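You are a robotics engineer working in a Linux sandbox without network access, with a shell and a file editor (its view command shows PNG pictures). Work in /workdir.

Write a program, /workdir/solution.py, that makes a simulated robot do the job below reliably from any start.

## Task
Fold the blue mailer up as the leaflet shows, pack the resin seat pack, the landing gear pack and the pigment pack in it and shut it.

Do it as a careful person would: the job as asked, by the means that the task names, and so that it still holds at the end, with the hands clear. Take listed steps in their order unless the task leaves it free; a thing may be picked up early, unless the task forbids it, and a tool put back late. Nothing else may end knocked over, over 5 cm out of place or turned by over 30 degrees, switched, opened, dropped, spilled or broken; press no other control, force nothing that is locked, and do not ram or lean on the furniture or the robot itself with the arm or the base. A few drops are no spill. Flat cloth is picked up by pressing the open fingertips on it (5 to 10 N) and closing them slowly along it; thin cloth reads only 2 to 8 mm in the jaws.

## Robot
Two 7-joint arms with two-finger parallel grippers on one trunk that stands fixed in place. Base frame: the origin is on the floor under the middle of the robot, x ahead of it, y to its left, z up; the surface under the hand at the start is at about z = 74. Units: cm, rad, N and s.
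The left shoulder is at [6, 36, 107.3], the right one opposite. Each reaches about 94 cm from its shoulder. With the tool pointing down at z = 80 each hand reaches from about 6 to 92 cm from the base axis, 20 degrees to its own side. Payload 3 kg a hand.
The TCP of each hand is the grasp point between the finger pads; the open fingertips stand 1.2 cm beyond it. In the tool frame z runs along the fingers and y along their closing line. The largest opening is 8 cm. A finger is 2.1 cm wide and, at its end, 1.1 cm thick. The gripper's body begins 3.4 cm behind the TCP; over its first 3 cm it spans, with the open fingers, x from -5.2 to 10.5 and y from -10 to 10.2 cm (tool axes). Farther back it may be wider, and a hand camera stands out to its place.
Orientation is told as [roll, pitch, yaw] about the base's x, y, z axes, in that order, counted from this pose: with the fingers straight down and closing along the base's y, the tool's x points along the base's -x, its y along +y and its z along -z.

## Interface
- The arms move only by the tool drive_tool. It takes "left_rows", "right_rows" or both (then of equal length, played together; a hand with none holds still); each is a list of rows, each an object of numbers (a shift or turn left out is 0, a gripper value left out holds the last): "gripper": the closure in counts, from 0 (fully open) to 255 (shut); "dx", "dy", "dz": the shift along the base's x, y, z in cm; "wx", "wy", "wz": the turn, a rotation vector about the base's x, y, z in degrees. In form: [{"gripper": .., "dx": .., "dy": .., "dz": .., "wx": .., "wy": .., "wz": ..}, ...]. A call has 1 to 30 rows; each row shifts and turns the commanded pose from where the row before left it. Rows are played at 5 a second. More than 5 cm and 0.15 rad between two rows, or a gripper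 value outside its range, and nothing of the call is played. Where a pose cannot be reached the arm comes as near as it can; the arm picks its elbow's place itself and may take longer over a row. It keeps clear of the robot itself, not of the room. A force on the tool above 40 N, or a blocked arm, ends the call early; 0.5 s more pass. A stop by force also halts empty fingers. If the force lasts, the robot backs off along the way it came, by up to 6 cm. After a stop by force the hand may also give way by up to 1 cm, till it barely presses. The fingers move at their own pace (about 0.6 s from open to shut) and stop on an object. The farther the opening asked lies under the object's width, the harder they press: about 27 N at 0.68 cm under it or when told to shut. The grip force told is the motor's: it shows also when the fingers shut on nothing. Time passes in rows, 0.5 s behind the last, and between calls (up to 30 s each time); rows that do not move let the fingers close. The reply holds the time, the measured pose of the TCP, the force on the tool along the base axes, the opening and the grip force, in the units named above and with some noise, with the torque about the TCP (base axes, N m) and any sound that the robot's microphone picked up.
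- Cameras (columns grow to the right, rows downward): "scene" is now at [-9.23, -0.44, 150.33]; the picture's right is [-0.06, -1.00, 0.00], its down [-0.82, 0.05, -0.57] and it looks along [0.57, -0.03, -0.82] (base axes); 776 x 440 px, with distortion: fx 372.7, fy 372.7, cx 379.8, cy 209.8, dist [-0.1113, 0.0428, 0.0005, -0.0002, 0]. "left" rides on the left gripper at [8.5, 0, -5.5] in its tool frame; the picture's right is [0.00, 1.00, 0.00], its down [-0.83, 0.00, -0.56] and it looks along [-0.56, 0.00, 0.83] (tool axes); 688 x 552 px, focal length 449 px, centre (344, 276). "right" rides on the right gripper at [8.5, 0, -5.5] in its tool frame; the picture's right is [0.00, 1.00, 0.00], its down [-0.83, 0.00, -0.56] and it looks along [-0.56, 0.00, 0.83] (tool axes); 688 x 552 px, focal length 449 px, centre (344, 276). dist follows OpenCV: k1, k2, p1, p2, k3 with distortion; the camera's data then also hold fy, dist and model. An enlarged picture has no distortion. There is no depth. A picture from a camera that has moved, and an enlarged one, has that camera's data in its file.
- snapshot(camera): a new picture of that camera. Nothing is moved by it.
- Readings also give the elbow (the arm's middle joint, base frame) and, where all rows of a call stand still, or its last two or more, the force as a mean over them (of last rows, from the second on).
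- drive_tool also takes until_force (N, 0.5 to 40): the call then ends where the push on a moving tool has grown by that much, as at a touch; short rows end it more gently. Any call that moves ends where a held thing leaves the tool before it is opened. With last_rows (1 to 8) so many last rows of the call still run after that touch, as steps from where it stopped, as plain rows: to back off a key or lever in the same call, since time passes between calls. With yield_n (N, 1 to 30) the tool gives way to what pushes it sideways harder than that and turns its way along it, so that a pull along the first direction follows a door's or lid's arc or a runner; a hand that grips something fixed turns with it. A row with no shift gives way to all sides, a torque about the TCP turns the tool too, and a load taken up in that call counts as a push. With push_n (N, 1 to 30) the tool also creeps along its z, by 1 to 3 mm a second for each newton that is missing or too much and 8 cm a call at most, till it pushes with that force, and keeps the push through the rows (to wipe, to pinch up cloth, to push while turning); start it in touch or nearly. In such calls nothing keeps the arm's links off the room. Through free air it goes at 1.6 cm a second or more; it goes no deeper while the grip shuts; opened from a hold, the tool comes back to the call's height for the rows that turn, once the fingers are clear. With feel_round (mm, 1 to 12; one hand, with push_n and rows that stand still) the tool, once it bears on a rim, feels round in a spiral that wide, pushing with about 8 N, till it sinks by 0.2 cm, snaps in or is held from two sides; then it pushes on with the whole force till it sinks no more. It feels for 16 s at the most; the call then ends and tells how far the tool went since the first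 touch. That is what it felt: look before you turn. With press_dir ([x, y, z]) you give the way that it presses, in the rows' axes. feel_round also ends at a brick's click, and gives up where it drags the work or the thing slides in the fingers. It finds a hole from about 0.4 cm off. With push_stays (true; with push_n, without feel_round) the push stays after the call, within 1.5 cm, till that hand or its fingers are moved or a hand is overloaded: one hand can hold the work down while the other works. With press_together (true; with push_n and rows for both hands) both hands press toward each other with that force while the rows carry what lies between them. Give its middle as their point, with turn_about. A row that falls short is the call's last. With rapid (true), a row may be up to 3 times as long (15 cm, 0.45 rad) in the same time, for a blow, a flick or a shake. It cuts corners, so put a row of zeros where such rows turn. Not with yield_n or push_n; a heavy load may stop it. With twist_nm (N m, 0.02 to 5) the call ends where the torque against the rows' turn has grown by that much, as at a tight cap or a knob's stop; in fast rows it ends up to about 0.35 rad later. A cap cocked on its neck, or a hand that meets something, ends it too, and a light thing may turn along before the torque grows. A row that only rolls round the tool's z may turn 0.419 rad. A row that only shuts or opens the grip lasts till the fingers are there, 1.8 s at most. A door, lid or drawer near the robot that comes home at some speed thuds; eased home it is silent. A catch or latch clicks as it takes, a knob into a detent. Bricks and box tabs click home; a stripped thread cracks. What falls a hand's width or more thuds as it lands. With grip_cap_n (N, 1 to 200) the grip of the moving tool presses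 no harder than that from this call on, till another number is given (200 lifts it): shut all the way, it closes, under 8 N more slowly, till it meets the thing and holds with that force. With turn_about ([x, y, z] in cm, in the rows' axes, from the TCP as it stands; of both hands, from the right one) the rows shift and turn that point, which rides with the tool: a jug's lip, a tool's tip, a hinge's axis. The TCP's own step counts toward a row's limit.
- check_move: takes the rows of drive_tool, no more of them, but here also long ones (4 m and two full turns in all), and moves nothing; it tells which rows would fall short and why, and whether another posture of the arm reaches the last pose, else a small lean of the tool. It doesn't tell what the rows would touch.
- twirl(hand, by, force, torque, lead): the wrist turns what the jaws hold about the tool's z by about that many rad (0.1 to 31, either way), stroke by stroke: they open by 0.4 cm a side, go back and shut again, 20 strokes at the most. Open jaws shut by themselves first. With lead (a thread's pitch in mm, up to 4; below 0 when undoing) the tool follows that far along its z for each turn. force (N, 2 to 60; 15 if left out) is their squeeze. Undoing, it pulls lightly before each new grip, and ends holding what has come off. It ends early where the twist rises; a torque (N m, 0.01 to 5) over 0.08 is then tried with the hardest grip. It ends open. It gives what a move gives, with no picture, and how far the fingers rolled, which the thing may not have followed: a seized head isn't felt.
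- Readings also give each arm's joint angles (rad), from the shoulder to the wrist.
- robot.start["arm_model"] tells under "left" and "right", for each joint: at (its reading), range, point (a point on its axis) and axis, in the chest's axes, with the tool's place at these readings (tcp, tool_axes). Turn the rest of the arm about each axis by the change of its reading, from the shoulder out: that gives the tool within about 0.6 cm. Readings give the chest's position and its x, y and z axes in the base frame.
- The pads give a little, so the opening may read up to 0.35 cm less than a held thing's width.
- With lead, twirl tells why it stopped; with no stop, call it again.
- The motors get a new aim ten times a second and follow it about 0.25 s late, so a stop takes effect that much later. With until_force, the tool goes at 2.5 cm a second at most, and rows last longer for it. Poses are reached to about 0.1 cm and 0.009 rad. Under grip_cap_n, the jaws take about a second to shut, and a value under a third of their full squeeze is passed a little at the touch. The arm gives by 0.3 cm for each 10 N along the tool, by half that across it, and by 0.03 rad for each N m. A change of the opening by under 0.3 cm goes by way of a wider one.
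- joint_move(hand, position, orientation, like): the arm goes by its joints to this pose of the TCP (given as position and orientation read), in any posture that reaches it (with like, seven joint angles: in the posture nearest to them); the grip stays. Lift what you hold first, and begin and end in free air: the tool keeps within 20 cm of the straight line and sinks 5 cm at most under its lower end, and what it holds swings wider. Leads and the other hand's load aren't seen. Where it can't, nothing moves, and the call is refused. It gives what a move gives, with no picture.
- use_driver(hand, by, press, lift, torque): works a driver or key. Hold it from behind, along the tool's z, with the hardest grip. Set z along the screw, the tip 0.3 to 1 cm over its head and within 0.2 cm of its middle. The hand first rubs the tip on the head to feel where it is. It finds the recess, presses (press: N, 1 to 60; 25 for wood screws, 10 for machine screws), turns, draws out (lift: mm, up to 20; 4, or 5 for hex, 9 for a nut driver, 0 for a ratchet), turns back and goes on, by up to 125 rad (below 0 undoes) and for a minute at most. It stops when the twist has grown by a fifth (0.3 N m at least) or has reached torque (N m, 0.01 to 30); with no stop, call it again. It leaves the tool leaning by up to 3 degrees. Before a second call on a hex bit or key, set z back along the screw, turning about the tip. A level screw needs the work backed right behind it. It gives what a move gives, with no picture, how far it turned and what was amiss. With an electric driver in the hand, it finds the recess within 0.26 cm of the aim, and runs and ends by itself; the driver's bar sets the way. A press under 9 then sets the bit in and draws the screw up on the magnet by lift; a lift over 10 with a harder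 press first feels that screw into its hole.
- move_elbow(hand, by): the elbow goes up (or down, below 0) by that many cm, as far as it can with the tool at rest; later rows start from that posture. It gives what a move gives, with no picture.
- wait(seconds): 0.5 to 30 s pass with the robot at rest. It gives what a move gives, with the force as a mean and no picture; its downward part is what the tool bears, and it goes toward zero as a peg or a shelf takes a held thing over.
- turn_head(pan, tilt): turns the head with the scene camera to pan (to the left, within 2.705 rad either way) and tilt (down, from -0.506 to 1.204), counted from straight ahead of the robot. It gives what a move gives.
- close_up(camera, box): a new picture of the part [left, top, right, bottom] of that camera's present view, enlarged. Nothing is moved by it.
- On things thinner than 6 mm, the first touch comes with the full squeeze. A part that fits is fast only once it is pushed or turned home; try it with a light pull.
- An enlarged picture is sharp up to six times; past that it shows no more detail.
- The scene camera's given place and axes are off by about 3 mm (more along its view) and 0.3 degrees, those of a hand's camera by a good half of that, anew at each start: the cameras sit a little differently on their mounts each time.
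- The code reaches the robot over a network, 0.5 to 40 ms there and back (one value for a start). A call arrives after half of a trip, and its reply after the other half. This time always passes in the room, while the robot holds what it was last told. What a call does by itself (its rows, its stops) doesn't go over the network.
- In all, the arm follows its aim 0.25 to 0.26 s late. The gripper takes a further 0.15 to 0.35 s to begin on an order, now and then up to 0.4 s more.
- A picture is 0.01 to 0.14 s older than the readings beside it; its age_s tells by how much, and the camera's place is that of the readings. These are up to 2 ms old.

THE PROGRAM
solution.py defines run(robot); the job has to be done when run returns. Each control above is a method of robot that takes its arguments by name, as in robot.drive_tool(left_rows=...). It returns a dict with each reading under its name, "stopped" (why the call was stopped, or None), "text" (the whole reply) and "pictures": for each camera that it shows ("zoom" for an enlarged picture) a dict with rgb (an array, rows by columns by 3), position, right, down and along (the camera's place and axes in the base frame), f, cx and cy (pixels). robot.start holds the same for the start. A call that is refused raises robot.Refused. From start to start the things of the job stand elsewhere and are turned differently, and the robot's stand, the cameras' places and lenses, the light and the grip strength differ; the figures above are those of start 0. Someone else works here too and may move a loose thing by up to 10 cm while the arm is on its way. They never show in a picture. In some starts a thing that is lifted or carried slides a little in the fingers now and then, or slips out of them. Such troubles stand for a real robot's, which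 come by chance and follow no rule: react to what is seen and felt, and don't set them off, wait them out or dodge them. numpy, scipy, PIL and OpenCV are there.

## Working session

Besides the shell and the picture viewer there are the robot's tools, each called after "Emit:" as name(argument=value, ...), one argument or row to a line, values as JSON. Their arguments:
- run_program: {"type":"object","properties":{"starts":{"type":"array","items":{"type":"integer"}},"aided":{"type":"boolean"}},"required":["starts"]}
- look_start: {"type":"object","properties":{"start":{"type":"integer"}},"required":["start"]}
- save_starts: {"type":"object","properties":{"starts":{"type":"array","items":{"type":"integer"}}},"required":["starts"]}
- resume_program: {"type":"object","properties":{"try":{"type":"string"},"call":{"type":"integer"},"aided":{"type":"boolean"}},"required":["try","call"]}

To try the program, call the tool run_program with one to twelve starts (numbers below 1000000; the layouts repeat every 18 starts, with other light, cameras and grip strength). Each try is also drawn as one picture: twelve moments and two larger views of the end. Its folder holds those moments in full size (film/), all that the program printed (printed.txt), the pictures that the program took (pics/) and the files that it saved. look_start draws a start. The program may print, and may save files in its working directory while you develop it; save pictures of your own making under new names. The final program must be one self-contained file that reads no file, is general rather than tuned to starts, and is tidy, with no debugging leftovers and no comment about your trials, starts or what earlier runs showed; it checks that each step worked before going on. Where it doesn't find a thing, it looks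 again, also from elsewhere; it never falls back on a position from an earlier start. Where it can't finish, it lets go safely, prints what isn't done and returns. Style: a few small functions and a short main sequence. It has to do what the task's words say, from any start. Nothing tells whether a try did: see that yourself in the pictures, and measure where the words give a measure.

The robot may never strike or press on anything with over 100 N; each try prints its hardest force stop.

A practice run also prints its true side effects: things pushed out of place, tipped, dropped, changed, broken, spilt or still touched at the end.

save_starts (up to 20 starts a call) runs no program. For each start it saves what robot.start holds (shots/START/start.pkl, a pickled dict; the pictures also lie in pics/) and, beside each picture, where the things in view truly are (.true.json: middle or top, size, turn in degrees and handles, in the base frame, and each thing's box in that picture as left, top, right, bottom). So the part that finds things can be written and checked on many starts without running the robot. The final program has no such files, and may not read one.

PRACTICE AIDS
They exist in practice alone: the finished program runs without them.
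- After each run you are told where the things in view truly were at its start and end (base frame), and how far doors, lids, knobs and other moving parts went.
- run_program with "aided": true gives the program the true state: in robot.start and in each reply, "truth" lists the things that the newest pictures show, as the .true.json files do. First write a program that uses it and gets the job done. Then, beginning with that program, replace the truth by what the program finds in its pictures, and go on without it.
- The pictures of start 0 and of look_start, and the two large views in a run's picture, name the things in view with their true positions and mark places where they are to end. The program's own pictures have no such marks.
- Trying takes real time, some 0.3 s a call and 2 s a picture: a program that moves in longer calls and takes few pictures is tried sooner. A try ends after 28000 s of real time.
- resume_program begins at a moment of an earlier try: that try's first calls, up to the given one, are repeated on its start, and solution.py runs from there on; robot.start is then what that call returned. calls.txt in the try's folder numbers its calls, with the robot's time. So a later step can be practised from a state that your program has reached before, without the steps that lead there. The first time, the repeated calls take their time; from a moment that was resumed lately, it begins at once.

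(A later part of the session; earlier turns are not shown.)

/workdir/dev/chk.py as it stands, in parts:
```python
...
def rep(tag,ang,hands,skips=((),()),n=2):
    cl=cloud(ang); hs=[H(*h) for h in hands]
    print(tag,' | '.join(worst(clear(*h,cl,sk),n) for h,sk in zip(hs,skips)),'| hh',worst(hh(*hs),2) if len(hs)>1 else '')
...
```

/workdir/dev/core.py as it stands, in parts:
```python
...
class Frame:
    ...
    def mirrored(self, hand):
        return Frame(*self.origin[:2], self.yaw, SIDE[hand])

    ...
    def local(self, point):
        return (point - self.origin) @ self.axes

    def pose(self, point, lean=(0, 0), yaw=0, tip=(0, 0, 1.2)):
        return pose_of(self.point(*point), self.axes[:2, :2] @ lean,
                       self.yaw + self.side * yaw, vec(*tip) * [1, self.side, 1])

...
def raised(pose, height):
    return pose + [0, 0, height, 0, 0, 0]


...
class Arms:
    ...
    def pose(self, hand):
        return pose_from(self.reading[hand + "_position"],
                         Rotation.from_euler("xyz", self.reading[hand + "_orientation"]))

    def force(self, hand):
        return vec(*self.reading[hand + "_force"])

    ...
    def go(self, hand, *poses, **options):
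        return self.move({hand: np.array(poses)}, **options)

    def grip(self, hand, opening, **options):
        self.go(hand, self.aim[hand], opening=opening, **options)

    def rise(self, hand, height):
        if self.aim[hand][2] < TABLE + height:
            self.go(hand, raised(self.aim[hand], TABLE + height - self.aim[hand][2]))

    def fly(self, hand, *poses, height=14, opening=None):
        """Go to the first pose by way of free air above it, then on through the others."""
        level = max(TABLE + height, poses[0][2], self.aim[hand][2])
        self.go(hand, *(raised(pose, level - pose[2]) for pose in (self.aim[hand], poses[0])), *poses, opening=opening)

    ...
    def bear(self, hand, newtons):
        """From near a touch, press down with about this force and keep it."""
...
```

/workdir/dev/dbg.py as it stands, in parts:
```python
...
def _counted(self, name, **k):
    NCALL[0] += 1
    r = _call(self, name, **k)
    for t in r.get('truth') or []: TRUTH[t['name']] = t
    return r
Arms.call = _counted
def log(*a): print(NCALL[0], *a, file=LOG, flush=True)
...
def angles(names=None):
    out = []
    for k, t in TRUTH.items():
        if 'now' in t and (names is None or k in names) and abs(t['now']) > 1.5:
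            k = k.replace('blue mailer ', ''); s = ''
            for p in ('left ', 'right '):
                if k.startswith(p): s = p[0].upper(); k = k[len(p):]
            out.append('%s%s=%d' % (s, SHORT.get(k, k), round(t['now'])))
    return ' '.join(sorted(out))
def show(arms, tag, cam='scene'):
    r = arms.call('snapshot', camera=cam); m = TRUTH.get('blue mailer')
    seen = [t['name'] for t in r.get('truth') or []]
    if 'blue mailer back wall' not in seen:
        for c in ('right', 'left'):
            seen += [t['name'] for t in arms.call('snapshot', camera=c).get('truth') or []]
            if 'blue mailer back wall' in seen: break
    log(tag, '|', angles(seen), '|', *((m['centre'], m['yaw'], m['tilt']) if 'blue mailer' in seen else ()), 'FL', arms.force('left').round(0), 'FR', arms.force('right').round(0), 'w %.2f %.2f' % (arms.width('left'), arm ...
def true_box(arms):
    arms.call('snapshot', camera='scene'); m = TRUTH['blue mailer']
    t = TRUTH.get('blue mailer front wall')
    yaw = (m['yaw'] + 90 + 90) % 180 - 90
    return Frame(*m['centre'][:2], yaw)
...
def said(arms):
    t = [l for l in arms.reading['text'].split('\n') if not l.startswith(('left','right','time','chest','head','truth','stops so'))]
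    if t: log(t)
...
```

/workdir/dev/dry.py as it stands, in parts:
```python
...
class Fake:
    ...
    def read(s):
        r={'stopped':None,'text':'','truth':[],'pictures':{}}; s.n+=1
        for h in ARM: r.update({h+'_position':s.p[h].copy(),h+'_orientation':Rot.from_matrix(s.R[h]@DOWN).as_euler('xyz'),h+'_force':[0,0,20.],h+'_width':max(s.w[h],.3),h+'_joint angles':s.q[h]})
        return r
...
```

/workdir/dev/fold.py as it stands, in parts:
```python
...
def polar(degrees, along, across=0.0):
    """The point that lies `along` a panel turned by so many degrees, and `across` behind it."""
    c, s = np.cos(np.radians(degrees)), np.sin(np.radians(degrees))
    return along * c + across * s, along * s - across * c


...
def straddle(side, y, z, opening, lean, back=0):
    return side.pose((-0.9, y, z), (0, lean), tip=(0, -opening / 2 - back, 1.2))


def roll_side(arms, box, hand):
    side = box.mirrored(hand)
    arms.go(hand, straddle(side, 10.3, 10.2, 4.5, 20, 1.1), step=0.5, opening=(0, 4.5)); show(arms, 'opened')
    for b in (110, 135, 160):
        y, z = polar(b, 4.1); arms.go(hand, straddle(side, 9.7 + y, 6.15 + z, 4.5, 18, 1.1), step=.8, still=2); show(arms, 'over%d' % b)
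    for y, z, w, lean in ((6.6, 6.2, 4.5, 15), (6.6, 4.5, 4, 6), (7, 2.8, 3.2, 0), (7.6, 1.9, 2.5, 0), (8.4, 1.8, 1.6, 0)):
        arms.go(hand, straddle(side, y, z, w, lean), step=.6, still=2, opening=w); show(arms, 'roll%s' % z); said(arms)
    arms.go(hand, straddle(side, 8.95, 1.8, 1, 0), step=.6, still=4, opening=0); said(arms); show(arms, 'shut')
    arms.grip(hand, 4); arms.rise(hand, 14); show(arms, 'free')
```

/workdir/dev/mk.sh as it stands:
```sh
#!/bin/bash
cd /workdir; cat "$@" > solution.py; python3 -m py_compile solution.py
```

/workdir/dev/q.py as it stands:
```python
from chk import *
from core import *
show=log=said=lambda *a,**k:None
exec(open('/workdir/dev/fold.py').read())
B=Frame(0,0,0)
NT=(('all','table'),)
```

```bash
cd /workdir; d=$(ls -d runs/*|tail -1); cat $d/log.txt; tail -1 $d/calls.txt | cut -c1-80
```

```text
15 ear150 | B=88 F=84 Lbe=102 Lfe=148 Rbe=-13 Rfe=-11 | [47.3, 27.4, 74.2] -90.0 0 FL [ 0.  1. -0.] FR [ 1. -2. 12.] w 5.03 0.28
19 ear pinched | B=88 F=84 Lbe=102 Lfe=172 Rbe=-13 Rfe=-11 | [47.3, 27.4, 74.2] -90.0 0 FL [2. 1. 1.] FR [-0. -1. 12.] w 0.72 0.28
22 ears | B=87 F=84 Lbe=102 Lfe=101 Rbe=-13 Rfe=-11 | [47.2, 27.5, 74.2] -90.0 0 FL [ 0.  0. -1.] FR [-1. -2. 12.] w 5.02 0.28 L j4 0.19
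27 lid pushed | B=91 F=84 Lbe=102 Lfe=101 Rbe=-13 Rfe=-11 lid=6 tuck flap=8 | [47.1, 27.6, 74.2] -89.0 1 FL [3. 0. 0.] FR [-3. -2. 12.] w 0.00 0.28
29 lid stands | B=88 F=84 Lbe=102 Lfe=101 Rbe=-13 Rfe=-11 | [47.2, 27.5, 74.2] -90.0 0 FL [-1.  0.  0.] FR [-1.  0. 12.] w 0.00 0.28
30 ready | B=88 F=84 Lbe=102 Lfe=101 Rbe=-13 Rfe=-11 | [47.2, 27.5, 74.2] -90.0 0 FL [-1.  0.  0.] FR [-1.  0. 12.] w 0.00 0.28
33 lifted | B=87 F=81 Rbe=-13 Rfe=-11 Ro=4 Rt=2 | [47.2, 27.1, 76.7] -90.0 10 FL [ 0.  0. -0.] FR [-1. -0. -1.] w 0.00 0.28
36 down | B=86 F=84 Lbe=102 Lfe=101 Li=5 Lo=10 Lt=6 Rbe=-13 Rfe=-11 | [47.3, 27.3, 74.2] -90.0 0 FL [ 0. -0. -1.] FR [-2. -1. 11.] w 0.00 0.28
38 side60 | B=86 F=84 Lbe=102 Lfe=101 Li=7 Lo=53 Lt=8 Rbe=-13 Rfe=-11 | [47.3, 27.3, 74.2] -90.0 0 FL [-0.  1. -0.] FR [-1. -1. 11.] w 0.00 0.28
40 side87 | B=86 F=84 Lbe=102 Lfe=101 Li=6 Lo=81 Lt=7 Rbe=-13 Rfe=-11 | [47.3, 27.3, 74.2] -90.0 0 FL [-0.  0. -0.] FR [-1. -0. 10.] w 0.00 0.28
42 turned | B=84 F=84 Lbe=102 Lfe=101 Li=5 Lo=84 Lt=6 Rbe=-13 Rfe=-11 | [47.3, 27.3, 74.2] -90.0 0 FL [ 1.  1. -0.] FR [-1. -1. 10.] w 0.00 0.28
45 upright | B=84 F=90 Lbe=102 Lfe=101 Li=5 Lo=84 Lt=6 Rbe=-13 Rfe=-11 | [47.3, 27.3, 74.2] -90.0 0 FL [ 0.  1. -1.] FR [-1. -3. 12.] w 0.00 0.28
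178 309.3 s snapshot
```

```bash
cd /workdir; cat > /tmp/a.py <<'E'
import sys; sys.path.insert(0,'/workdir/dev')
from q import *
side=B.mirrored('left')
base=dict(front=90,back=86,fearL=100,bearL=100,outerL=88)
for (y,z,w,lean,back,t,i) in ((10.3,10.2,4.5,20,1.1,5,5),(8.3,10,4.5,18,1.1,15,10),(6.8,9.05,4.5,18,1.1,30,20),(5.85,7.55,4.5,18,1.1,45,30),(6.6,6.2,4.5,15,0,55,40),(6.6,4.5,4.5,6,0,70,60),(7,2.8,3.2,0,0,80,75),(7.6,1.9,2.5,0,0,85,80),(8.4,1.8,1.6,0,0,90,85),(8.95,1.8,1,0,0,90,90)):
    rep('%s %s'%(y,z),dict(base,topL=t,innerL=i),[(straddle(side,y,z,w,lean,back),w)],[()],5)
E
python3 /tmp/a.py
```

```text
10.3 10.2 fm/innerL 0.7 body/flap 2.0 body/lid 2.0 body/wingL 2.5 body/innerL 2.8 | hh 
8.3 10 fm/innerL -0.2 body/lid 1.8 body/flap 1.8 body/wingL 1.8 fm/topL 2.5 | hh 
6.8 9.05 fm/innerL -0.1 body/wingL 1.6 body/lid 1.7 fp/topL 1.8 fp/outerL 1.8 | hh 
5.85 7.55 fm/innerL -0.2 fp/outerL 0.9 fp/topL 1.0 body/wingL 1.4 body/lid 1.6 | hh 
6.6 6.2 fm/innerL -0.1 fp/outerL 0.8 fp/topL 1.0 body/wingL 1.4 fp/fearL 1.5 | hh 
6.6 4.5 fm/innerL 0.2 fp/outerL 0.9 fp/topL 1.1 body/wingL 1.3 body/lid 1.4 | hh 
7 2.8 fp/topL 0.0 fp/outerL 0.0 fm/innerL 0.3 fp/innerL 0.7 fp/fearL 1.0 | hh 
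7.6 1.9 fp/topL -0.1 fp/outerL -0.1 fm/innerL 0.2 body/topL 0.3 body/innerL 0.3 | hh 
8.4 1.8 fp/topL -0.2 fp/outerL -0.2 fm/fearL 0.1 body/topL 0.2 body/innerL 0.2 | hh 
8.95 1.8 fm/fearL -0.5 fp/topL -0.2 fp/outerL -0.2 fm/innerL 0.1 fm/topL 0.2 | hh 
```

```bash
cd /workdir; python3 - <<'E'
s=open('dev/fold.py').read()
a=s.index('def roll_side')
s=s[:a]+'''def roll_side(arms, box, hand):
    side = box.mirrored(hand)
    arms.go(hand, straddle(side, 10.3, 10.2, 4.4, 20, 1.1), step=0.5, opening=(0, 4.4), touch=True); show(arms, 'opened')
    for b in (110, 135, 160):
        y, z = polar(b, 4.1); arms.go(hand, straddle(side, 9.7 + y, 6.15 + z, 4.4, 18, 1.1), step=.8, still=2); show(arms, 'over%d' % b)
    for y, z, lean in ((6.5, 6.2, 15), (6.5, 4.5, 6), (6.5, 3, 0), (6.6, 1.9, 0)):
        arms.go(hand, straddle(side, y, z, 4.4, lean), step=.6, still=2); show(arms, 'roll%s' % z); said(arms)
    arms.go(hand, side.pose((-0.9, 9.3, 1.8)), step=.15, opening=(4.4, 2.4), still=2, touch=True); said(arms); show(arms, 'near')
    arms.go(hand, side.pose((-0.9, 9.4, 1.8)), step=.15, opening=0, still=5, touch=True); said(arms); show(arms, 'shut')
'''
open('dev/fold.py','w').write(s)
E
cat > dev/t.py <<'E'
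def main(arms):
    box = true_box(arms)
    roll_side(arms, box, 'left')
    arms.grip('left', 3, touch=True); said(arms); show(arms, 'open'); arms.rise('left', 14); show(arms, 'free')
E
dev/mk.sh dev/core.py dev/dbg.py dev/fold.py dev/t.py
```

```text
(no output)
```

Emit:
resume_program(
  try="066_start13",
  call=178,
  aided=true,
)

```text
start 13: the program ran to its end; ended at 329 s after 25 calls; force stops 0; side effects: mailer front is still touched; picture: runs/067_start13/film.png
truly, at the start (base frame, cm): blue mailer middle [53.3, 16.5, 74.1], turned -83.0 degrees; resin seat pack middle [51.8, -32.4, 75.2], turned 169.0 degrees; blue mailer inside top [53.7, 16.5, 74.3], turned -83.0 degrees; landing gear pack middle [52.7, -25.3, 75.2], turned 172.0 degrees; pigment pack middle [53.7, -18.2, 75.2], turned 175.0 degrees; spares tray middle [52.7, -25.3, 74.4], turned 172.0 degrees; blue mailer left outer wall middle [51.7, 29.1, 74.1], turned to -0.0 degrees (shut 90.0, open 0.0); blue mailer front wall middle [45.4, 15.4, 74.1], turned to 0.0 degrees (shut 90.0, open 0.0); blue mailer left front ear middle [44.0, 27.1, 74.1], turned to -0.0 degrees (shut 90.0, open 0.0); blue mailer left wall top middle [51.3, 32.3, 74.1], turned to -0.0 degrees (shut 90.0, open 0.0); blue mailer left back ear middle [59.7, 29.1, 74.1], turned to 0.0 degrees (shut 90.0, open 0.0); blue mailer back wall middle [61.3, 17.5, 74.1], turned to -0.0 degrees (shut 90.0, open 0.0); blue mailer left inner wall middle [50.9, 35.5, 74.1], turned to -0.0 degrees (shut 90.0, open 0.0); blue mailer right inner wall middle [55.8, -2.5, 74.1], turned to -0.0 degrees (shut 90.0, open 0.0); blue mailer right front ear middle [47.0, 3.8, 74.1], turned to -0.0 degrees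 (shut 90.0, open 0.0); blue mailer right outer wall middle [55.0, 3.8, 74.1], turned to -0.0 degrees (shut 90.0, open 0.0)
truly, at the end (base frame, cm): blue mailer middle [47.4, 27.4, 74.2], turned -90.0 degrees; resin seat pack middle [51.8, -32.4, 75.2], turned 169.0 degrees; blue mailer inside top [47.8, 27.4, 74.3], turned -90.0 degrees; landing gear pack middle [52.7, -25.3, 75.2], turned 172.0 degrees; pigment pack middle [53.7, -18.2, 75.2], turned 175.0 degrees; blue mailer right front ear middle [41.8, 15.7, 76.9], turned to -11.2 degrees (shut 90.0, open 0.0); blue mailer front wall middle [42.2, 27.4, 77.0], turned to 89.6 degrees (shut 90.0, open 0.0); blue mailer left inner wall middle [47.4, 37.9, 80.1], turned to 59.8 degrees (shut 90.0, open 0.0); blue mailer right outer wall middle [47.4, 14.6, 74.2], turned to 0.8 degrees (shut 90.0, open 0.0); blue mailer left wall top middle [47.4, 40.7, 79.1], turned to 53.7 degrees (shut 90.0, open 0.0); blue mailer left front ear middle [44.5, 36.9, 76.9], turned to 89.3 degrees (shut 90.0, open 0.0); blue mailer left back ear middle [50.6, 36.9, 77.1], turned to 88.3 degrees (shut 90.0, open 0.0); blue mailer left outer wall middle [47.4, 39.0, 76.5], turned to 51.9 degrees (shut 90.0, open 0.0); blue mailer lid middle [53.5, 27.4, 84.9], turned to 0.9 degrees (shut 90.0, open 0.0); blue mailer tuck flap middle [54.0, 27.4, 92.4], turned to 1.4 degrees (shut 90.0, open 0.0); blue mailer back wall middle [52.8, 27.4, 77.1], turned to 84.7 degrees (shut 90.0, open 0.0)
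truly, parts that move: blue mailer left outer wall turns from 90 (shut) to 0 (open) degrees: -0 at the start, -0.5 to 90.8 on the way, 51.9 at the end; blue mailer front wall turns from 90 (shut) to 0 (open) degrees: 0 at the start, 0 to 90 on the way, 89.6 at the end; blue mailer left front ear turns from 90 (shut) to 0 (open) degrees: -0 at the start, -11.3 to 172 on the way, 89.3 at the end; blue mailer left wall top turns from 90 (shut) to 0 (open) degrees: -0 at the start, -0.5 to 94.4 on the way, 53.7 at the end; blue mailer left back ear turns from 90 (shut) to 0 (open) degrees: 0 at the start, 0 to 102.5 on the way, 88.3 at the end; blue mailer back wall turns from 90 (shut) to 0 (open) degrees: -0 at the start, -0 to 91.2 on the way, 84.7 at the end; blue mailer left inner wall turns from 90 (shut) to 0 (open) degrees: -0 at the start, -0 to 111 on the way, 59.8 at the end; blue mailer right inner wall turns from 90 (shut) to 0 (open) degrees: -0 at the start, -0 to 1.3 on the way, 1.2 at the end
```

```bash
cd /workdir; d=$(ls -d runs/*|tail -1); cat $d/log.txt; tail -1 $d/calls.txt | cut -c1-80
```

```text
3 opened | B=84 F=90 Lbe=102 Lfe=101 Li=5 Lo=85 Lt=6 Rfe=-11 | [47.3, 27.3, 74.2] -90.0 0 FL [-0.  0.  0.] FR [-3. -4. 14.] w 4.41 0.29
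5 over110 | B=84 F=90 Lbe=102 Lfe=101 Li=9 Lo=91 Lt=11 Rfe=-11 | [47.4, 27.3, 74.2] -90.0 0 FL [-0.  2.  0.] FR [-1. -3. 12.] w 4.39 0.29
7 over135 | B=84 F=90 Lbe=102 Lfe=101 Li=13 Lo=91 Lt=32 Rfe=-11 | [47.4, 27.3, 74.1] -90.0 0 FL [-0.  0.  3.] FR [-1. -2. 13.] w 4.43 0.29
9 over160 | B=84 F=90 Lbe=102 Lfe=101 Li=12 Lo=91 Lt=57 Rfe=-11 | [47.4, 27.3, 74.1] -90.0 0 FL [-1.  1.  1.] FR [-1. -2. 13.] w 4.41 0.29
11 roll6.2 | B=84 F=90 Lbe=102 Lfe=101 Li=10 Lo=91 Lt=79 Rfe=-11 | [47.4, 27.3, 74.1] -90.0 0 FL [1. 1. 2.] FR [-1. -2. 12.] w 4.41 0.29
13 roll4.5 | B=84 F=90 Lbe=100 Lfe=101 Li=37 Lo=91 Lt=83 Rfe=-11 | [47.4, 27.3, 74.1] -90.0 0 FL [ 0. -1.  3.] FR [-1. -2. 12.] w 4.41 0.29
15 roll3 | B=84 F=90 Lbe=90 Lfe=91 Li=47 Lo=88 Lt=94 Rfe=-11 | [47.4, 27.3, 74.1] -90.0 0 FL [ 0. -2.  1.] FR [-0. -0. 11.] w 4.43 0.29
17 roll1.9 | B=85 F=90 Lbe=90 Lfe=90 Li=54 Lo=89 Lt=94 Rfe=-11 | [47.4, 27.3, 74.1] -90.0 0 FL [-0. -2.  2.] FR [-0. -2. 12.] w 4.43 0.29
19 near | B=85 F=90 Lbe=90 Lfe=89 Li=68 Lo=89 Lt=94 Rfe=-11 | [47.3, 27.5, 74.1] -90.0 0 FL [-1. -7.  2.] FR [ 0.  5. 10.] w 2.47 0.29
21 shut | B=85 F=90 Lbe=90 Lfe=90 Li=111 Lo=90 Lt=69 Rfe=-11 | [47.4, 27.4, 74.1] -90.0 0 FL [-1.  2.  6.] FR [ 1.  1. 12.] w 0.88 0.29
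23 open | B=85 F=90 Lbe=89 Lfe=89 Li=95 Lo=89 Lt=70 Rfe=-11 | [47.4, 27.4, 74.2] -90.0 0 FL [-0. -1.  0.] FR [-0.  1. 10.] w 3.01 0.29
25 free | B=85 F=90 Lbe=88 Lfe=89 Li=60 Lo=52 Lt=54 Rfe=-11 | [47.4, 27.4, 74.2] -90.0 0 FL [1. 0. 0.] FR [ 1.  0. 12.] w 2.94 0.29
203 328.9 s snapshot
```

```bash
cd /workdir; cat > dev/t.py <<'E'
def main(arms):
    box = true_box(arms); side = box.mirrored('left')
    log(side.local(arms.pose('left')[:3]))
    arms.go('left', raised(arms.aim['left'], -.35), step=.15, still=2, touch=True); show(arms, 'lower'); log(side.local(arms.pose('left')[:3]))
    for w in (2.0, 1.6, 1.25, .9):
        arms.grip('left', w, still=4, touch=True); said(arms); show(arms, 'w%s' % w)
    for i in range(2):
        arms.go('left', raised(arms.aim['left'], -.2), step=.15, still=2, touch=True); said(arms); show(arms, 'lower'); log(side.local(arms.pose('left')[:3]))
    arms.grip('left', 3, touch=True); said(arms); show(arms, 'open'); arms.rise('left', 14); show(arms, 'free')
E
dev/mk.sh dev/core.py dev/dbg.py dev/fold.py dev/t.py; cat dev/mk.sh
```

```text
#!/bin/bash
cd /workdir; cat "$@" > solution.py; python3 -m py_compile solution.py
```

Emit:
resume_program(
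  try="067_start13",
  call=197,
  aided=true,
)

```text
start 13: the program ran to its end; ended at 339 s after 21 calls; force stops 0; side effects: mailer front is still touched; picture: runs/068_start13/film.png
truly, at the start (base frame, cm): blue mailer middle [53.3, 16.5, 74.1], turned -83.0 degrees; resin seat pack middle [51.8, -32.4, 75.2], turned 169.0 degrees; blue mailer inside top [53.7, 16.5, 74.3], turned -83.0 degrees; landing gear pack middle [52.7, -25.3, 75.2], turned 172.0 degrees; pigment pack middle [53.7, -18.2, 75.2], turned 175.0 degrees; spares tray middle [52.7, -25.3, 74.4], turned 172.0 degrees; blue mailer left outer wall middle [51.7, 29.1, 74.1], turned to -0.0 degrees (shut 90.0, open 0.0); blue mailer front wall middle [45.4, 15.4, 74.1], turned to 0.0 degrees (shut 90.0, open 0.0); blue mailer left front ear middle [44.0, 27.1, 74.1], turned to -0.0 degrees (shut 90.0, open 0.0); blue mailer left wall top middle [51.3, 32.3, 74.1], turned to -0.0 degrees (shut 90.0, open 0.0); blue mailer left back ear middle [59.7, 29.1, 74.1], turned to 0.0 degrees (shut 90.0, open 0.0); blue mailer back wall middle [61.3, 17.5, 74.1], turned to -0.0 degrees (shut 90.0, open 0.0); blue mailer left inner wall middle [50.9, 35.5, 74.1], turned to -0.0 degrees (shut 90.0, open 0.0); blue mailer right inner wall middle [55.8, -2.5, 74.1], turned to -0.0 degrees (shut 90.0, open 0.0); blue mailer right front ear middle [47.0, 3.8, 74.1], turned to -0.0 degrees (shut 90.0, open 0.0); blue mailer right outer wall middle [55.0, 3.8, 74.1], turned to -0.0 degrees (shut 90.0, open 0.0)
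truly, at the end (base frame, cm): blue mailer middle [47.4, 27.3, 74.2], turned -90.0 degrees; resin seat pack middle [51.8, -32.4, 75.2], turned 169.0 degrees; blue mailer inside top [47.8, 27.3, 74.3], turned -90.0 degrees; landing gear pack middle [52.7, -25.3, 75.2], turned 172.0 degrees; pigment pack middle [53.7, -18.2, 75.2], turned 175.0 degrees; blue mailer right front ear middle [41.7, 15.6, 76.9], turned to -11.2 degrees (shut 90.0, open 0.0); blue mailer front wall middle [42.2, 27.3, 77.0], turned to 89.8 degrees (shut 90.0, open 0.0); blue mailer left lid wing middle [53.5, 38.1, 84.9], turned to -1.0 degrees (shut 90.0, open 0.0); blue mailer left wall top middle [47.4, 36.8, 80.1], turned to 69.6 degrees (shut 90.0, open 0.0); blue mailer right outer wall middle [47.3, 14.6, 74.2], turned to 0.8 degrees (shut 90.0, open 0.0); blue mailer left inner wall middle [47.4, 36.4, 77.4], turned to 108.9 degrees (shut 90.0, open 0.0); blue mailer left outer wall middle [47.4, 37.2, 77.1], turned to 89.9 degrees (shut 90.0, open 0.0); blue mailer left front ear middle [44.5, 36.8, 76.9], turned to 89.7 degrees (shut 90.0, open 0.0); blue mailer left back ear middle [50.5, 36.8, 77.1], turned to 89.7 degrees (shut 90.0, open 0.0); blue mailer lid middle [53.4, 27.3, 84.9], turned to 0.9 degrees (shut 90.0, open 0.0); blue mailer tuck flap middle [53.9, 27.3, 92.4], turned to 1.4 degrees (shut 90.0, open 0.0)
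truly, parts that move: blue mailer left outer wall turns from 90 (shut) to 0 (open) degrees: -0 at the start, -0 to 90.8 on the way, 89.9 at the end; blue mailer front wall turns from 90 (shut) to 0 (open) degrees: 0 at the start, 0 to 90 on the way, 89.8 at the end; blue mailer left front ear turns from 90 (shut) to 0 (open) degrees: -0 at the start, -0 to 100.8 on the way, 89.7 at the end; blue mailer left wall top turns from 90 (shut) to 0 (open) degrees: -0 at the start, -0 to 94.4 on the way, 69.6 at the end; blue mailer left back ear turns from 90 (shut) to 0 (open) degrees: 0 at the start, 0 to 102.4 on the way, 89.7 at the end; blue mailer back wall turns from 90 (shut) to 0 (open) degrees: -0 at the start, -0 to 84.8 on the way, 84.7 at the end; blue mailer left inner wall turns from 90 (shut) to 0 (open) degrees: -0 at the start, -0 to 109 on the way, 108.9 at the end; blue mailer right inner wall turns from 90 (shut) to 0 (open) degrees: -0 at the start, -0 to -0 on the way, -0 at the end
```

```bash
cd /workdir; d=$(ls -d runs/*|tail -1); cat $d/log.txt; tail -1 $d/calls.txt | cut -c1-80
```

```text
1 [-0.86  8.93  3.03]
3 lower | B=85 F=90 Lbe=89 Lfe=89 Li=80 Lo=89 Lt=86 Rbe=-13 Rfe=-11 | [47.3, 27.5, 74.1] -90.0 0 FL [-1.  0.  3.] FR [-0.  3. 11.] w 2.39 0.27
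3 [-0.8   9.05  2.73]
5 w2.0 | B=85 F=90 Lbe=89 Lfe=89 Li=81 Lo=89 Lt=85 Rbe=-13 Rfe=-11 | [47.3, 27.5, 74.1] -90.0 0 FL [-1. -2.  5.] FR [ 1.  3. 10.] w 2.16 0.27
7 w1.6 | B=85 F=90 Lbe=90 Lfe=90 Li=88 Lo=90 Lt=80 Rbe=-13 Rfe=-11 | [47.3, 27.5, 74.1] -90.0 0 FL [1. 0. 4.] FR [ 1.  2. 10.] w 1.91 0.27
9 w1.25 | B=85 F=90 Lbe=90 Lfe=90 Li=99 Lo=90 Lt=72 Rbe=-13 Rfe=-11 | [47.3, 27.4, 74.1] -90.0 0 FL [1. 2. 4.] FR [ 0.  2. 12.] w 1.59 0.27
11 w0.9 | B=85 F=90 Lbe=91 Lfe=91 Li=109 Lo=90 Lt=69 Rbe=-13 Rfe=-11 | [47.3, 27.3, 74.1] -90.0 0 FL [3. 8. 3.] FR [-2. -3. 12.] w 1.04 0.27
13 lower | B=85 F=90 Lbe=91 Lfe=91 Li=109 Lo=90 Lt=69 Rbe=-13 Rfe=-11 | [47.3, 27.3, 74.1] -90.0 0 FL [-3.  4. 11.] FR [-0. -3. 11.] w 1.04 0.27
13 [-0.77  9.24  2.79]
15 lower | B=85 F=90 Lbe=91 Lfe=91 Li=109 Lo=90 Lt=69 Rbe=-13 Rfe=-11 | [47.3, 27.3, 74.1] -90.0 0 FL [-1.  3. 13.] FR [-1. -2. 10.] w 1.03 0.27
15 [-0.77  9.24  2.78]
17 open | B=85 F=90 Lbe=90 Lfe=90 Li=109 Lo=90 Lt=70 Rbe=-13 Rfe=-11 | [47.3, 27.3, 74.1] -90.0 0 FL [0. 1. 1.] FR [-0. -2. 10.] w 3.02 0.27
21 free | F=90 Lbe=90 Lfe=90 Li=109 Lo=90 Lt=70 Rbe=-13 Rfe=-11 | [47.4, 27.3, 74.2] -90.0 0 FL [ 0. -1. -1.] FR [-0. -2. 10.] w 3.02 0.27
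218 338.9 s snapshot
```

```bash
cd /workdir; d=$(ls -d runs/*|tail -1); ls $d $d/pics | head -40; grep -i -c click $d/*.txt; tail -22 $d/calls.txt | cut -c1-150
```

```text
runs/068_start13:
calls.txt
film
film.png
log.txt
pics
printed.txt
solution.py

runs/068_start13/pics:
235_scene.json
235_scene.png
236_scene.json
236_scene.png
238_scene.json
238_scene.png
240_scene.json
240_scene.png
242_scene.json
242_scene.png
244_scene.json
244_scene.png
246_scene.json
246_scene.png
248_scene.json
248_scene.png
250_scene.json
250_scene.png
252_scene.json
252_scene.png
254_scene.json
254_scene.png
255_right.json
255_right.png
256_left.json
256_left.png
runs/068_start13/calls.txt:0
runs/068_start13/log.txt:0
runs/068_start13/printed.txt:0
197 324.0 s snapshot
198 324.0 s snapshot
199 326.2 s drive_tool
200 326.2 s snapshot
201 327.7 s drive_tool
202 327.7 s snapshot
203 329.5 s drive_tool
204 329.5 s snapshot
205 331.4 s drive_tool
206 331.5 s snapshot
207 333.0 s drive_tool
208 333.0 s snapshot
209 334.4 s drive_tool
210 334.4 s snapshot
211 335.7 s drive_tool
212 335.7 s snapshot
213 337.3 s drive_tool
214 337.3 s snapshot
215 338.9 s drive_tool
216 338.9 s snapshot
217 338.9 s snapshot
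218 338.9 s snapshot
```

View /workdir/runs/068_start13/film.png

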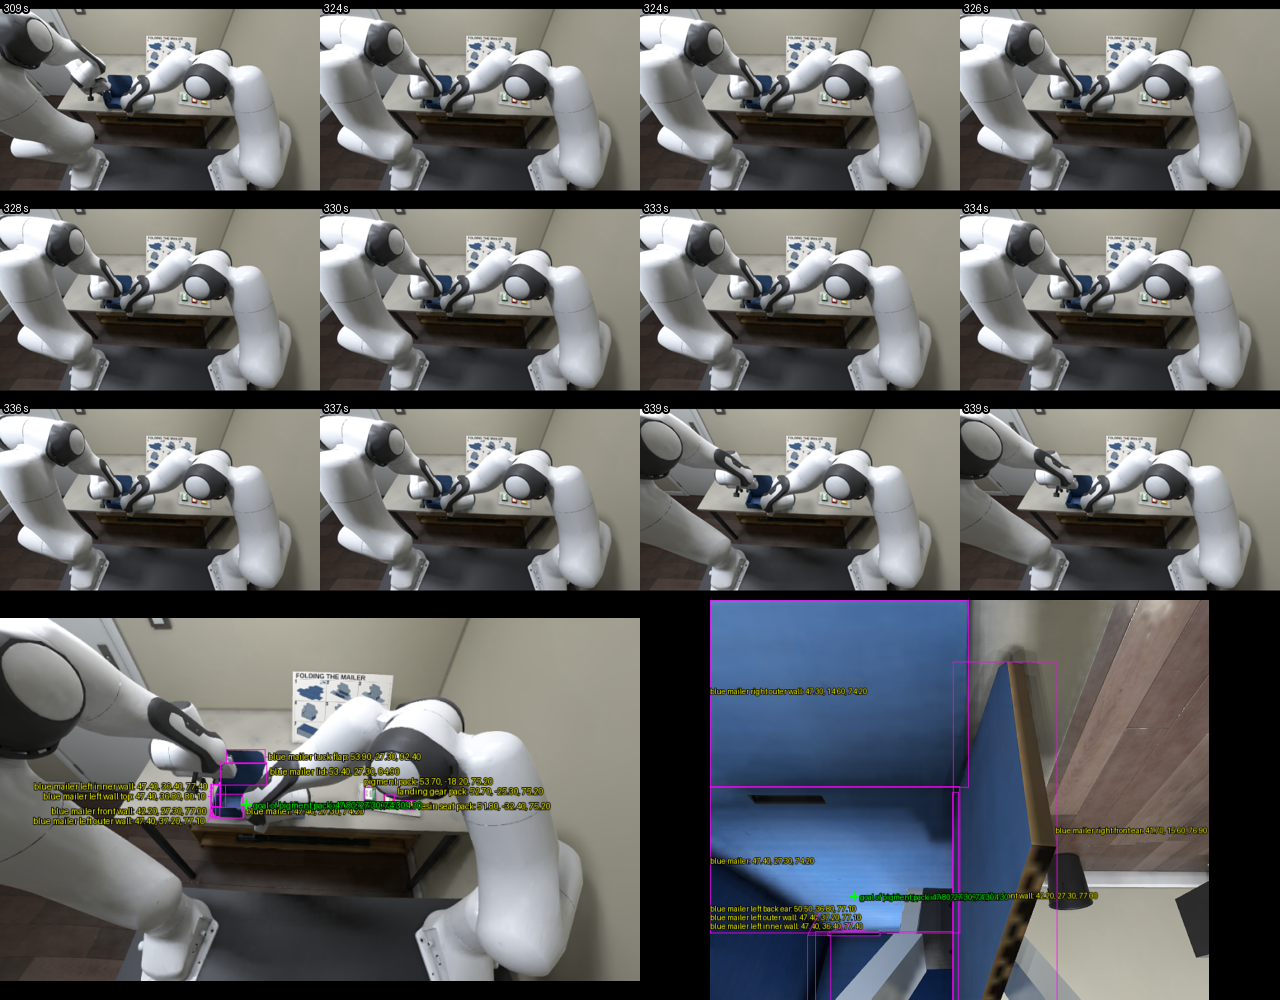

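```bash
cd /workdir; python3 - <<'E'
s=open('dev/dbg.py').read()
s=s.replace("    return r\nArms.call","    extra = [l for l in r.get('text', '').split('\\n') if any(w in l.lower() for w in ('click', 'sound', 'heard', 'thud', 'microph'))]\n    if extra: log('SOUND', extra, [k for k in r if not k.startswith(('left', 'right'))])\n    return r\nArms.call")
s=s.replace("if 'now' in t and (names is None or k in names) and abs(t['now']) > 1.5:","if 'now' in t and (names is None or k in names) and abs(t['now']) > 1.5 and not -14 < t['now'] < -10:")
open('dev/dbg.py','w').write(s)
E
cat > dev/t.py <<'E'
def main(arms):
    box = true_box(arms); side = box.mirrored('left')
    arms.go('left', side.pose((-0.9, 9.35, 1.6)), step=.15, still=2, touch=True); show(arms, 'lower'); log(side.local(arms.pose('left')[:3]))
    arms.grip('left', 0, still=6, touch=True, grip_cap_n=12); show(arms, 'pinch'); log(arms.reading['left_gripper_force'])
    for i in range(5):
        arms.go('left', raised(arms.aim['left'], -.25), step=.15, still=2, touch=True); show(arms, 'lower'); log(side.local(arms.pose('left')[:3]))
        if arms.force('left')[2] > 22: break
    arms.grip('left', 3, touch=True, grip_cap_n=200); show(arms, 'open'); arms.rise('left', 14); show(arms, 'free')
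E
dev/mk.sh dev/core.py dev/dbg.py dev/fold.py dev/t.py
```

```text
(no output)
```

Emit:
resume_program(
  try="067_start13",
  call=197,
  aided=true,
)

```text
start 13: the program ran to its end; ended at 338 s after 17 calls; force stops 0; side effects: mailer front is still touched; picture: runs/069_start13/film.png
truly, at the start (base frame, cm): blue mailer middle [53.3, 16.5, 74.1], turned -83.0 degrees; resin seat pack middle [51.8, -32.4, 75.2], turned 169.0 degrees; blue mailer inside top [53.7, 16.5, 74.3], turned -83.0 degrees; landing gear pack middle [52.7, -25.3, 75.2], turned 172.0 degrees; pigment pack middle [53.7, -18.2, 75.2], turned 175.0 degrees; spares tray middle [52.7, -25.3, 74.4], turned 172.0 degrees; blue mailer left outer wall middle [51.7, 29.1, 74.1], turned to -0.0 degrees (shut 90.0, open 0.0); blue mailer front wall middle [45.4, 15.4, 74.1], turned to 0.0 degrees (shut 90.0, open 0.0); blue mailer left front ear middle [44.0, 27.1, 74.1], turned to -0.0 degrees (shut 90.0, open 0.0); blue mailer left wall top middle [51.3, 32.3, 74.1], turned to -0.0 degrees (shut 90.0, open 0.0); blue mailer left back ear middle [59.7, 29.1, 74.1], turned to 0.0 degrees (shut 90.0, open 0.0); blue mailer back wall middle [61.3, 17.5, 74.1], turned to -0.0 degrees (shut 90.0, open 0.0); blue mailer left inner wall middle [50.9, 35.5, 74.1], turned to -0.0 degrees (shut 90.0, open 0.0); blue mailer right inner wall middle [55.8, -2.5, 74.1], turned to -0.0 degrees (shut 90.0, open 0.0); blue mailer right front ear middle [47.0, 3.8, 74.1], turned to -0.0 degrees (shut 90.0, open 0.0); blue mailer right outer wall middle [55.0, 3.8, 74.1], turned to -0.0 degrees (shut 90.0, open 0.0)
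truly, at the end (base frame, cm): blue mailer middle [47.3, 27.5, 74.2], turned -90.0 degrees; resin seat pack middle [51.8, -32.4, 75.2], turned 169.0 degrees; blue mailer inside top [47.7, 27.5, 74.3], turned -90.0 degrees; landing gear pack middle [52.7, -25.3, 75.2], turned 172.0 degrees; pigment pack middle [53.7, -18.2, 75.2], turned 175.0 degrees; blue mailer right front ear middle [41.7, 15.8, 76.9], turned to -11.2 degrees (shut 90.0, open 0.0); blue mailer front wall middle [42.2, 27.5, 77.0], turned to 89.7 degrees (shut 90.0, open 0.0); blue mailer left wall top middle [47.4, 37.0, 80.0], turned to 79.4 degrees (shut 90.0, open 0.0); blue mailer right outer wall middle [47.3, 14.7, 74.2], turned to 0.8 degrees (shut 90.0, open 0.0); blue mailer left inner wall middle [47.4, 36.6, 77.3], turned to 99.7 degrees (shut 90.0, open 0.0); blue mailer left outer wall middle [47.4, 37.3, 77.1], turned to 89.6 degrees (shut 90.0, open 0.0); blue mailer left front ear middle [44.4, 37.0, 76.9], turned to 89.5 degrees (shut 90.0, open 0.0); blue mailer left back ear middle [50.5, 37.0, 77.1], turned to 89.5 degrees (shut 90.0, open 0.0); blue mailer lid middle [53.4, 27.4, 84.9], turned to 0.9 degrees (shut 90.0, open 0.0); blue mailer back wall middle [52.8, 27.4, 77.1], turned to 84.7 degrees (shut 90.0, open 0.0); blue mailer tuck flap middle [53.9, 27.4, 92.4], turned to 1.4 degrees (shut 90.0, open 0.0)
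truly, parts that move: blue mailer left outer wall turns from 90 (shut) to 0 (open) degrees: -0 at the start, -0 to 90.1 on the way, 89.6 at the end; blue mailer front wall turns from 90 (shut) to 0 (open) degrees: 0 at the start, 0 to 89.7 on the way, 89.7 at the end; blue mailer left front ear turns from 90 (shut) to 0 (open) degrees: -0 at the start, -0 to 89.6 on the way, 89.5 at the end; blue mailer left wall top turns from 90 (shut) to 0 (open) degrees: -0 at the start, -0 to 94 on the way, 79.4 at the end; blue mailer left back ear turns from 90 (shut) to 0 (open) degrees: 0 at the start, 0 to 89.7 on the way, 89.5 at the end; blue mailer back wall turns from 90 (shut) to 0 (open) degrees: -0 at the start, -0 to 84.8 on the way, 84.7 at the end; blue mailer left inner wall turns from 90 (shut) to 0 (open) degrees: -0 at the start, -0 to 105.7 on the way, 99.7 at the end; blue mailer right inner wall turns from 90 (shut) to 0 (open) degrees: -0 at the start, -0 to 1.2 on the way, 1.2 at the end
```

```bash
cd /workdir; d=$(ls -d runs/*|tail -1); cat $d/log.txt; tail -1 $d/calls.txt | cut -c1-80
```

```text
3 lower | B=85 F=90 Lbe=90 Lfe=89 Li=68 Lo=89 Lt=94 | [47.3, 27.6, 74.1] -90.0 0 FL [ -4. -12.   9.] FR [ 2.  7. 11.] w 2.57 0.27
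3 [-0.8   9.13  3.03]
5 pinch | B=85 F=89 Lbe=89 Lfe=89 Li=91 Lo=89 Lt=78 | [47.3, 27.6, 74.1] -90.0 0 FL [-3. -6. 10.] FR [2. 7. 9.] w 1.74 0.27
5 10.6
7 lower | B=85 F=89 Lbe=89 Lfe=89 Li=99 Lo=89 Lt=73 | [47.3, 27.6, 74.1] -90.0 0 FL [-4. -4. 12.] FR [2. 8. 7.] w 1.49 0.27
7 [-0.8   9.38  3.01]
9 lower | B=85 F=89 Lbe=90 Lfe=90 Li=105 Lo=90 Lt=70 | [47.3, 27.6, 74.1] -90.0 0 FL [-4. -5. 15.] FR [ 2.  8. 10.] w 1.28 0.27
9 [-0.73  9.48  2.82]
11 lower | B=85 F=89 Lbe=90 Lfe=90 Li=106 Lo=90 Lt=70 | [47.4, 27.6, 74.1] -90.0 0 FL [-6. -1. 21.] FR [2. 7. 8.] w 1.24 0.27
11 [-0.71  9.46  2.74]
13 lower | B=85 F=89 Lbe=90 Lfe=90 Li=106 Lo=90 Lt=70 | [47.4, 27.6, 74.1] -90.0 0 FL [-5. -4. 26.] FR [2. 6. 8.] w 1.23 0.27
13 [-0.72  9.47  2.68]
15 open | B=85 F=90 Lbe=90 Lfe=89 Li=100 Lo=90 Lt=79 | [47.4, 27.5, 74.2] -90.0 0 FL [-0. -1.  1.] FR [0. 2. 9.] w 3.03 0.27
17 free | B=85 F=90 Lbe=90 Lfe=90 Li=100 Lo=90 Lt=79 | [47.3, 27.5, 74.2] -90.0 0 FL [-1. -1. -1.] FR [ 1.  2. 10.] w 3.03 0.27
214 338.5 s snapshot
```

```bash
cd /workdir; cat > dev/t.py <<'E'
def main(arms):
    box = true_box(arms); side = box.mirrored('left')
    arms.fly('left', side.pose((-0.9, 9.3, 6.9), (0, 10)), opening=0, height=10)
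    for n in (4, 10, 20):
        arms.bear('left', n); show(arms, 'press%d' % n); log(side.local(arms.pose('left')[:3]))
    arms.rise('left', 12); log(arms.reading['text'][:1200].split('truth')[0]); show(arms, 'free')
E
dev/mk.sh dev/core.py dev/dbg.py dev/fold.py dev/t.py
```

```text
(no output)
```

Emit:
resume_program(
  try="069_start13",
  call=214,
  aided=true,
)

```text
start 13: the program ran to its end; ended at 355 s after 13 calls; force stops 0; side effects: mailer front is still touched; mailer left roll is still touched; picture: runs/070_start13/film.png
truly, at the start (base frame, cm): blue mailer middle [53.3, 16.5, 74.1], turned -83.0 degrees; resin seat pack middle [51.8, -32.4, 75.2], turned 169.0 degrees; blue mailer inside top [53.7, 16.5, 74.3], turned -83.0 degrees; landing gear pack middle [52.7, -25.3, 75.2], turned 172.0 degrees; pigment pack middle [53.7, -18.2, 75.2], turned 175.0 degrees; spares tray middle [52.7, -25.3, 74.4], turned 172.0 degrees; blue mailer left outer wall middle [51.7, 29.1, 74.1], turned to -0.0 degrees (shut 90.0, open 0.0); blue mailer front wall middle [45.4, 15.4, 74.1], turned to 0.0 degrees (shut 90.0, open 0.0); blue mailer left front ear middle [44.0, 27.1, 74.1], turned to -0.0 degrees (shut 90.0, open 0.0); blue mailer left wall top middle [51.3, 32.3, 74.1], turned to -0.0 degrees (shut 90.0, open 0.0); blue mailer left back ear middle [59.7, 29.1, 74.1], turned to 0.0 degrees (shut 90.0, open 0.0); blue mailer back wall middle [61.3, 17.5, 74.1], turned to -0.0 degrees (shut 90.0, open 0.0); blue mailer left inner wall middle [50.9, 35.5, 74.1], turned to -0.0 degrees (shut 90.0, open 0.0); blue mailer right inner wall middle [55.8, -2.5, 74.1], turned to -0.0 degrees (shut 90.0, open 0.0); blue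 mailer right front ear middle [47.0, 3.8, 74.1], turned to -0.0 degrees (shut 90.0, open 0.0); blue mailer right outer wall middle [55.0, 3.8, 74.1], turned to -0.0 degrees (shut 90.0, open 0.0)
truly, at the end (base frame, cm): blue mailer middle [47.3, 27.4, 74.1], turned -90.0 degrees; resin seat pack middle [51.8, -32.4, 75.2], turned 169.0 degrees; blue mailer inside top [47.7, 27.4, 74.3], turned -90.0 degrees; landing gear pack middle [52.7, -25.3, 75.2], turned 172.0 degrees; pigment pack middle [53.7, -18.2, 75.2], turned 175.0 degrees; blue mailer left wall top middle [47.4, 36.9, 80.0], turned to 80.6 degrees (shut 90.0, open 0.0); blue mailer left inner wall middle [47.4, 36.5, 77.2], turned to 98.6 degrees (shut 90.0, open 0.0); blue mailer left outer wall middle [47.4, 37.3, 77.1], turned to 89.9 degrees (shut 90.0, open 0.0); blue mailer right front ear middle [41.7, 15.7, 76.9], turned to -11.2 degrees (shut 90.0, open 0.0); blue mailer left front ear middle [44.4, 36.9, 76.9], turned to 89.7 degrees (shut 90.0, open 0.0); blue mailer left back ear middle [50.5, 36.9, 77.1], turned to 89.7 degrees (shut 90.0, open 0.0); blue mailer front wall middle [42.2, 27.4, 77.0], turned to 89.7 degrees (shut 90.0, open 0.0); blue mailer right outer wall middle [47.3, 14.7, 74.2], turned to 0.8 degrees (shut 90.0, open 0.0); blue mailer back wall middle [52.8, 27.4, 77.1], turned to 84.7 degrees (shut 90.0, open 0.0); blue mailer lid middle [53.4, 27.4, 84.9], turned to 0.9 degrees (shut 90.0, open 0.0); blue mailer right inner wall middle [47.3, 8.3, 74.4], turned to 1.2 degrees (shut 90.0, open 0.0)
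truly, parts that move: blue mailer left outer wall turns from 90 (shut) to 0 (open) degrees: -0 at the start, -0 to 90.2 on the way, 89.9 at the end; blue mailer front wall turns from 90 (shut) to 0 (open) degrees: 0 at the start, 0 to 89.7 on the way, 89.7 at the end; blue mailer left front ear turns from 90 (shut) to 0 (open) degrees: -0 at the start, -0 to 89.7 on the way, 89.7 at the end; blue mailer left wall top turns from 90 (shut) to 0 (open) degrees: -0 at the start, -0 to 94 on the way, 80.6 at the end; blue mailer left back ear turns from 90 (shut) to 0 (open) degrees: 0 at the start, 0 to 89.7 on the way, 89.7 at the end; blue mailer back wall turns from 90 (shut) to 0 (open) degrees: -0 at the start, -0 to 84.8 on the way, 84.7 at the end; blue mailer left inner wall turns from 90 (shut) to 0 (open) degrees: -0 at the start, -0 to 105.7 on the way, 98.6 at the end; blue mailer right inner wall turns from 90 (shut) to 0 (open) degrees: -0 at the start, -0 to 1.2 on the way, 1.2 at the end
```

```bash
cd /workdir; d=$(ls -d runs/*|tail -1); cat $d/log.txt; tail -1 $d/calls.txt | cut -c1-80
```

```text
7 SOUND ['heard: click'] ['stopped', 'text', 'time', 'chest position', 'chest axes', 'head pan, tilt', 'heard', 'truth', 'pictures']
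13 FAILED the left hand found nothing to bear on
13 ["left joints allow a turn about the tool's z of: [3.142, -2.967]"] [0.325, 0.199, -0.309, 2.648, 0.681, 0.379, -0.618] [0.838, 0.747, 0.187, 1.913, 0.494, 0.19, -1.086] [46.55 37.03 81.35 -0.05 10.03  0.29] [ 42.17  20.15  77.68  -0.29 -22.17  89.96] [0.6 0.1 4.6] [1.5 0.7 9.2]
227 355.1 s drive_tool
```

```bash
cd /workdir; sed -i "s/if extra: log('SOUND'.*/if r.get('heard'): log('HEARD', r['heard'])/; /extra = \[l for l/d" dev/dbg.py
cat > dev/t.py <<'E'
def main(arms):
    box = true_box(arms); side = box.mirrored('left')
    arms.grip('left', 0, still=5, touch=True); show(arms, 'pinch'); log(arms.reading['left_gripper_force'])
    arms.grip('left', 0, still=3, touch=True, grip_cap_n=7); show(arms, 'light'); log(arms.reading['left_gripper_force'])
    for i in range(6):
        arms.go('left', raised(arms.aim['left'], -.25), step=.15, still=2, touch=True); show(arms, 'lower'); log(side.local(arms.pose('left')[:3]))
        if arms.force('left')[2] > 22: break
    arms.grip('left', 3, touch=True); show(arms, 'open'); arms.rise('left', 14); show(arms, 'free')
E
dev/mk.sh dev/core.py dev/dbg.py dev/fold.py dev/t.py
```

```text
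(no output)
```

Emit:
resume_program(
  try="067_start13",
  call=197,
  aided=true,
)

```text
start 13: the program ran to its end; ended at 340 s after 21 calls; force stops 0; side effects: mailer front is still touched; picture: runs/071_start13/film.png
truly, at the start (base frame, cm): blue mailer middle [53.3, 16.5, 74.1], turned -83.0 degrees; resin seat pack middle [51.8, -32.4, 75.2], turned 169.0 degrees; blue mailer inside top [53.7, 16.5, 74.3], turned -83.0 degrees; landing gear pack middle [52.7, -25.3, 75.2], turned 172.0 degrees; pigment pack middle [53.7, -18.2, 75.2], turned 175.0 degrees; spares tray middle [52.7, -25.3, 74.4], turned 172.0 degrees; blue mailer left outer wall middle [51.7, 29.1, 74.1], turned to -0.0 degrees (shut 90.0, open 0.0); blue mailer front wall middle [45.4, 15.4, 74.1], turned to 0.0 degrees (shut 90.0, open 0.0); blue mailer left front ear middle [44.0, 27.1, 74.1], turned to -0.0 degrees (shut 90.0, open 0.0); blue mailer left wall top middle [51.3, 32.3, 74.1], turned to -0.0 degrees (shut 90.0, open 0.0); blue mailer left back ear middle [59.7, 29.1, 74.1], turned to 0.0 degrees (shut 90.0, open 0.0); blue mailer back wall middle [61.3, 17.5, 74.1], turned to -0.0 degrees (shut 90.0, open 0.0); blue mailer left inner wall middle [50.9, 35.5, 74.1], turned to -0.0 degrees (shut 90.0, open 0.0); blue mailer right inner wall middle [55.8, -2.5, 74.1], turned to -0.0 degrees (shut 90.0, open 0.0); blue mailer right front ear middle [47.0, 3.8, 74.1], turned to -0.0 degrees (shut 90.0, open 0.0); blue mailer right outer wall middle [55.0, 3.8, 74.1], turned to -0.0 degrees (shut 90.0, open 0.0)
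truly, at the end (base frame, cm): blue mailer middle [47.4, 27.3, 74.2], turned -90.0 degrees; resin seat pack middle [51.8, -32.4, 75.2], turned 169.0 degrees; blue mailer inside top [47.8, 27.3, 74.3], turned -90.0 degrees; landing gear pack middle [52.7, -25.3, 75.2], turned 172.0 degrees; pigment pack middle [53.7, -18.2, 75.2], turned 175.0 degrees; blue mailer right front ear middle [41.7, 15.6, 76.9], turned to -11.2 degrees (shut 90.0, open 0.0); blue mailer front wall middle [42.2, 27.3, 77.0], turned to 89.6 degrees (shut 90.0, open 0.0); blue mailer left wall top middle [47.4, 36.8, 79.9], turned to 91.6 degrees (shut 90.0, open 0.0); blue mailer right outer wall middle [47.3, 14.6, 74.2], turned to 0.8 degrees (shut 90.0, open 0.0); blue mailer left inner wall middle [47.4, 36.5, 77.1], turned to 87.7 degrees (shut 90.0, open 0.0); blue mailer left outer wall middle [47.4, 37.2, 77.1], turned to 89.5 degrees (shut 90.0, open 0.0); blue mailer left front ear middle [44.5, 36.8, 76.9], turned to 89.5 degrees (shut 90.0, open 0.0); blue mailer left back ear middle [50.5, 36.8, 77.1], turned to 89.5 degrees (shut 90.0, open 0.0); blue mailer lid middle [53.4, 27.3, 84.9], turned to 0.9 degrees (shut 90.0, open 0.0); blue mailer tuck flap middle [53.9, 27.3, 92.4], turned to 1.4 degrees (shut 90.0, open 0.0); blue mailer back wall middle [52.8, 27.3, 77.1], turned to 84.7 degrees (shut 90.0, open 0.0)
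truly, parts that move: blue mailer left outer wall turns from 90 (shut) to 0 (open) degrees: -0 at the start, -0 to 90.4 on the way, 89.5 at the end; blue mailer front wall turns from 90 (shut) to 0 (open) degrees: 0 at the start, 0 to 89.7 on the way, 89.6 at the end; blue mailer left front ear turns from 90 (shut) to 0 (open) degrees: -0 at the start, -0 to 90 on the way, 89.5 at the end; blue mailer left wall top turns from 90 (shut) to 0 (open) degrees: -0 at the start, -0 to 94 on the way, 91.6 at the end; blue mailer left back ear turns from 90 (shut) to 0 (open) degrees: 0 at the start, 0 to 90.1 on the way, 89.5 at the end; blue mailer back wall turns from 90 (shut) to 0 (open) degrees: -0 at the start, -0 to 84.8 on the way, 84.7 at the end; blue mailer left inner wall turns from 90 (shut) to 0 (open) degrees: -0 at the start, -0 to 110.8 on the way, 87.7 at the end; blue mailer right inner wall turns from 90 (shut) to 0 (open) degrees: -0 at the start, -0 to 1.2 on the way, 1.2 at the end
```

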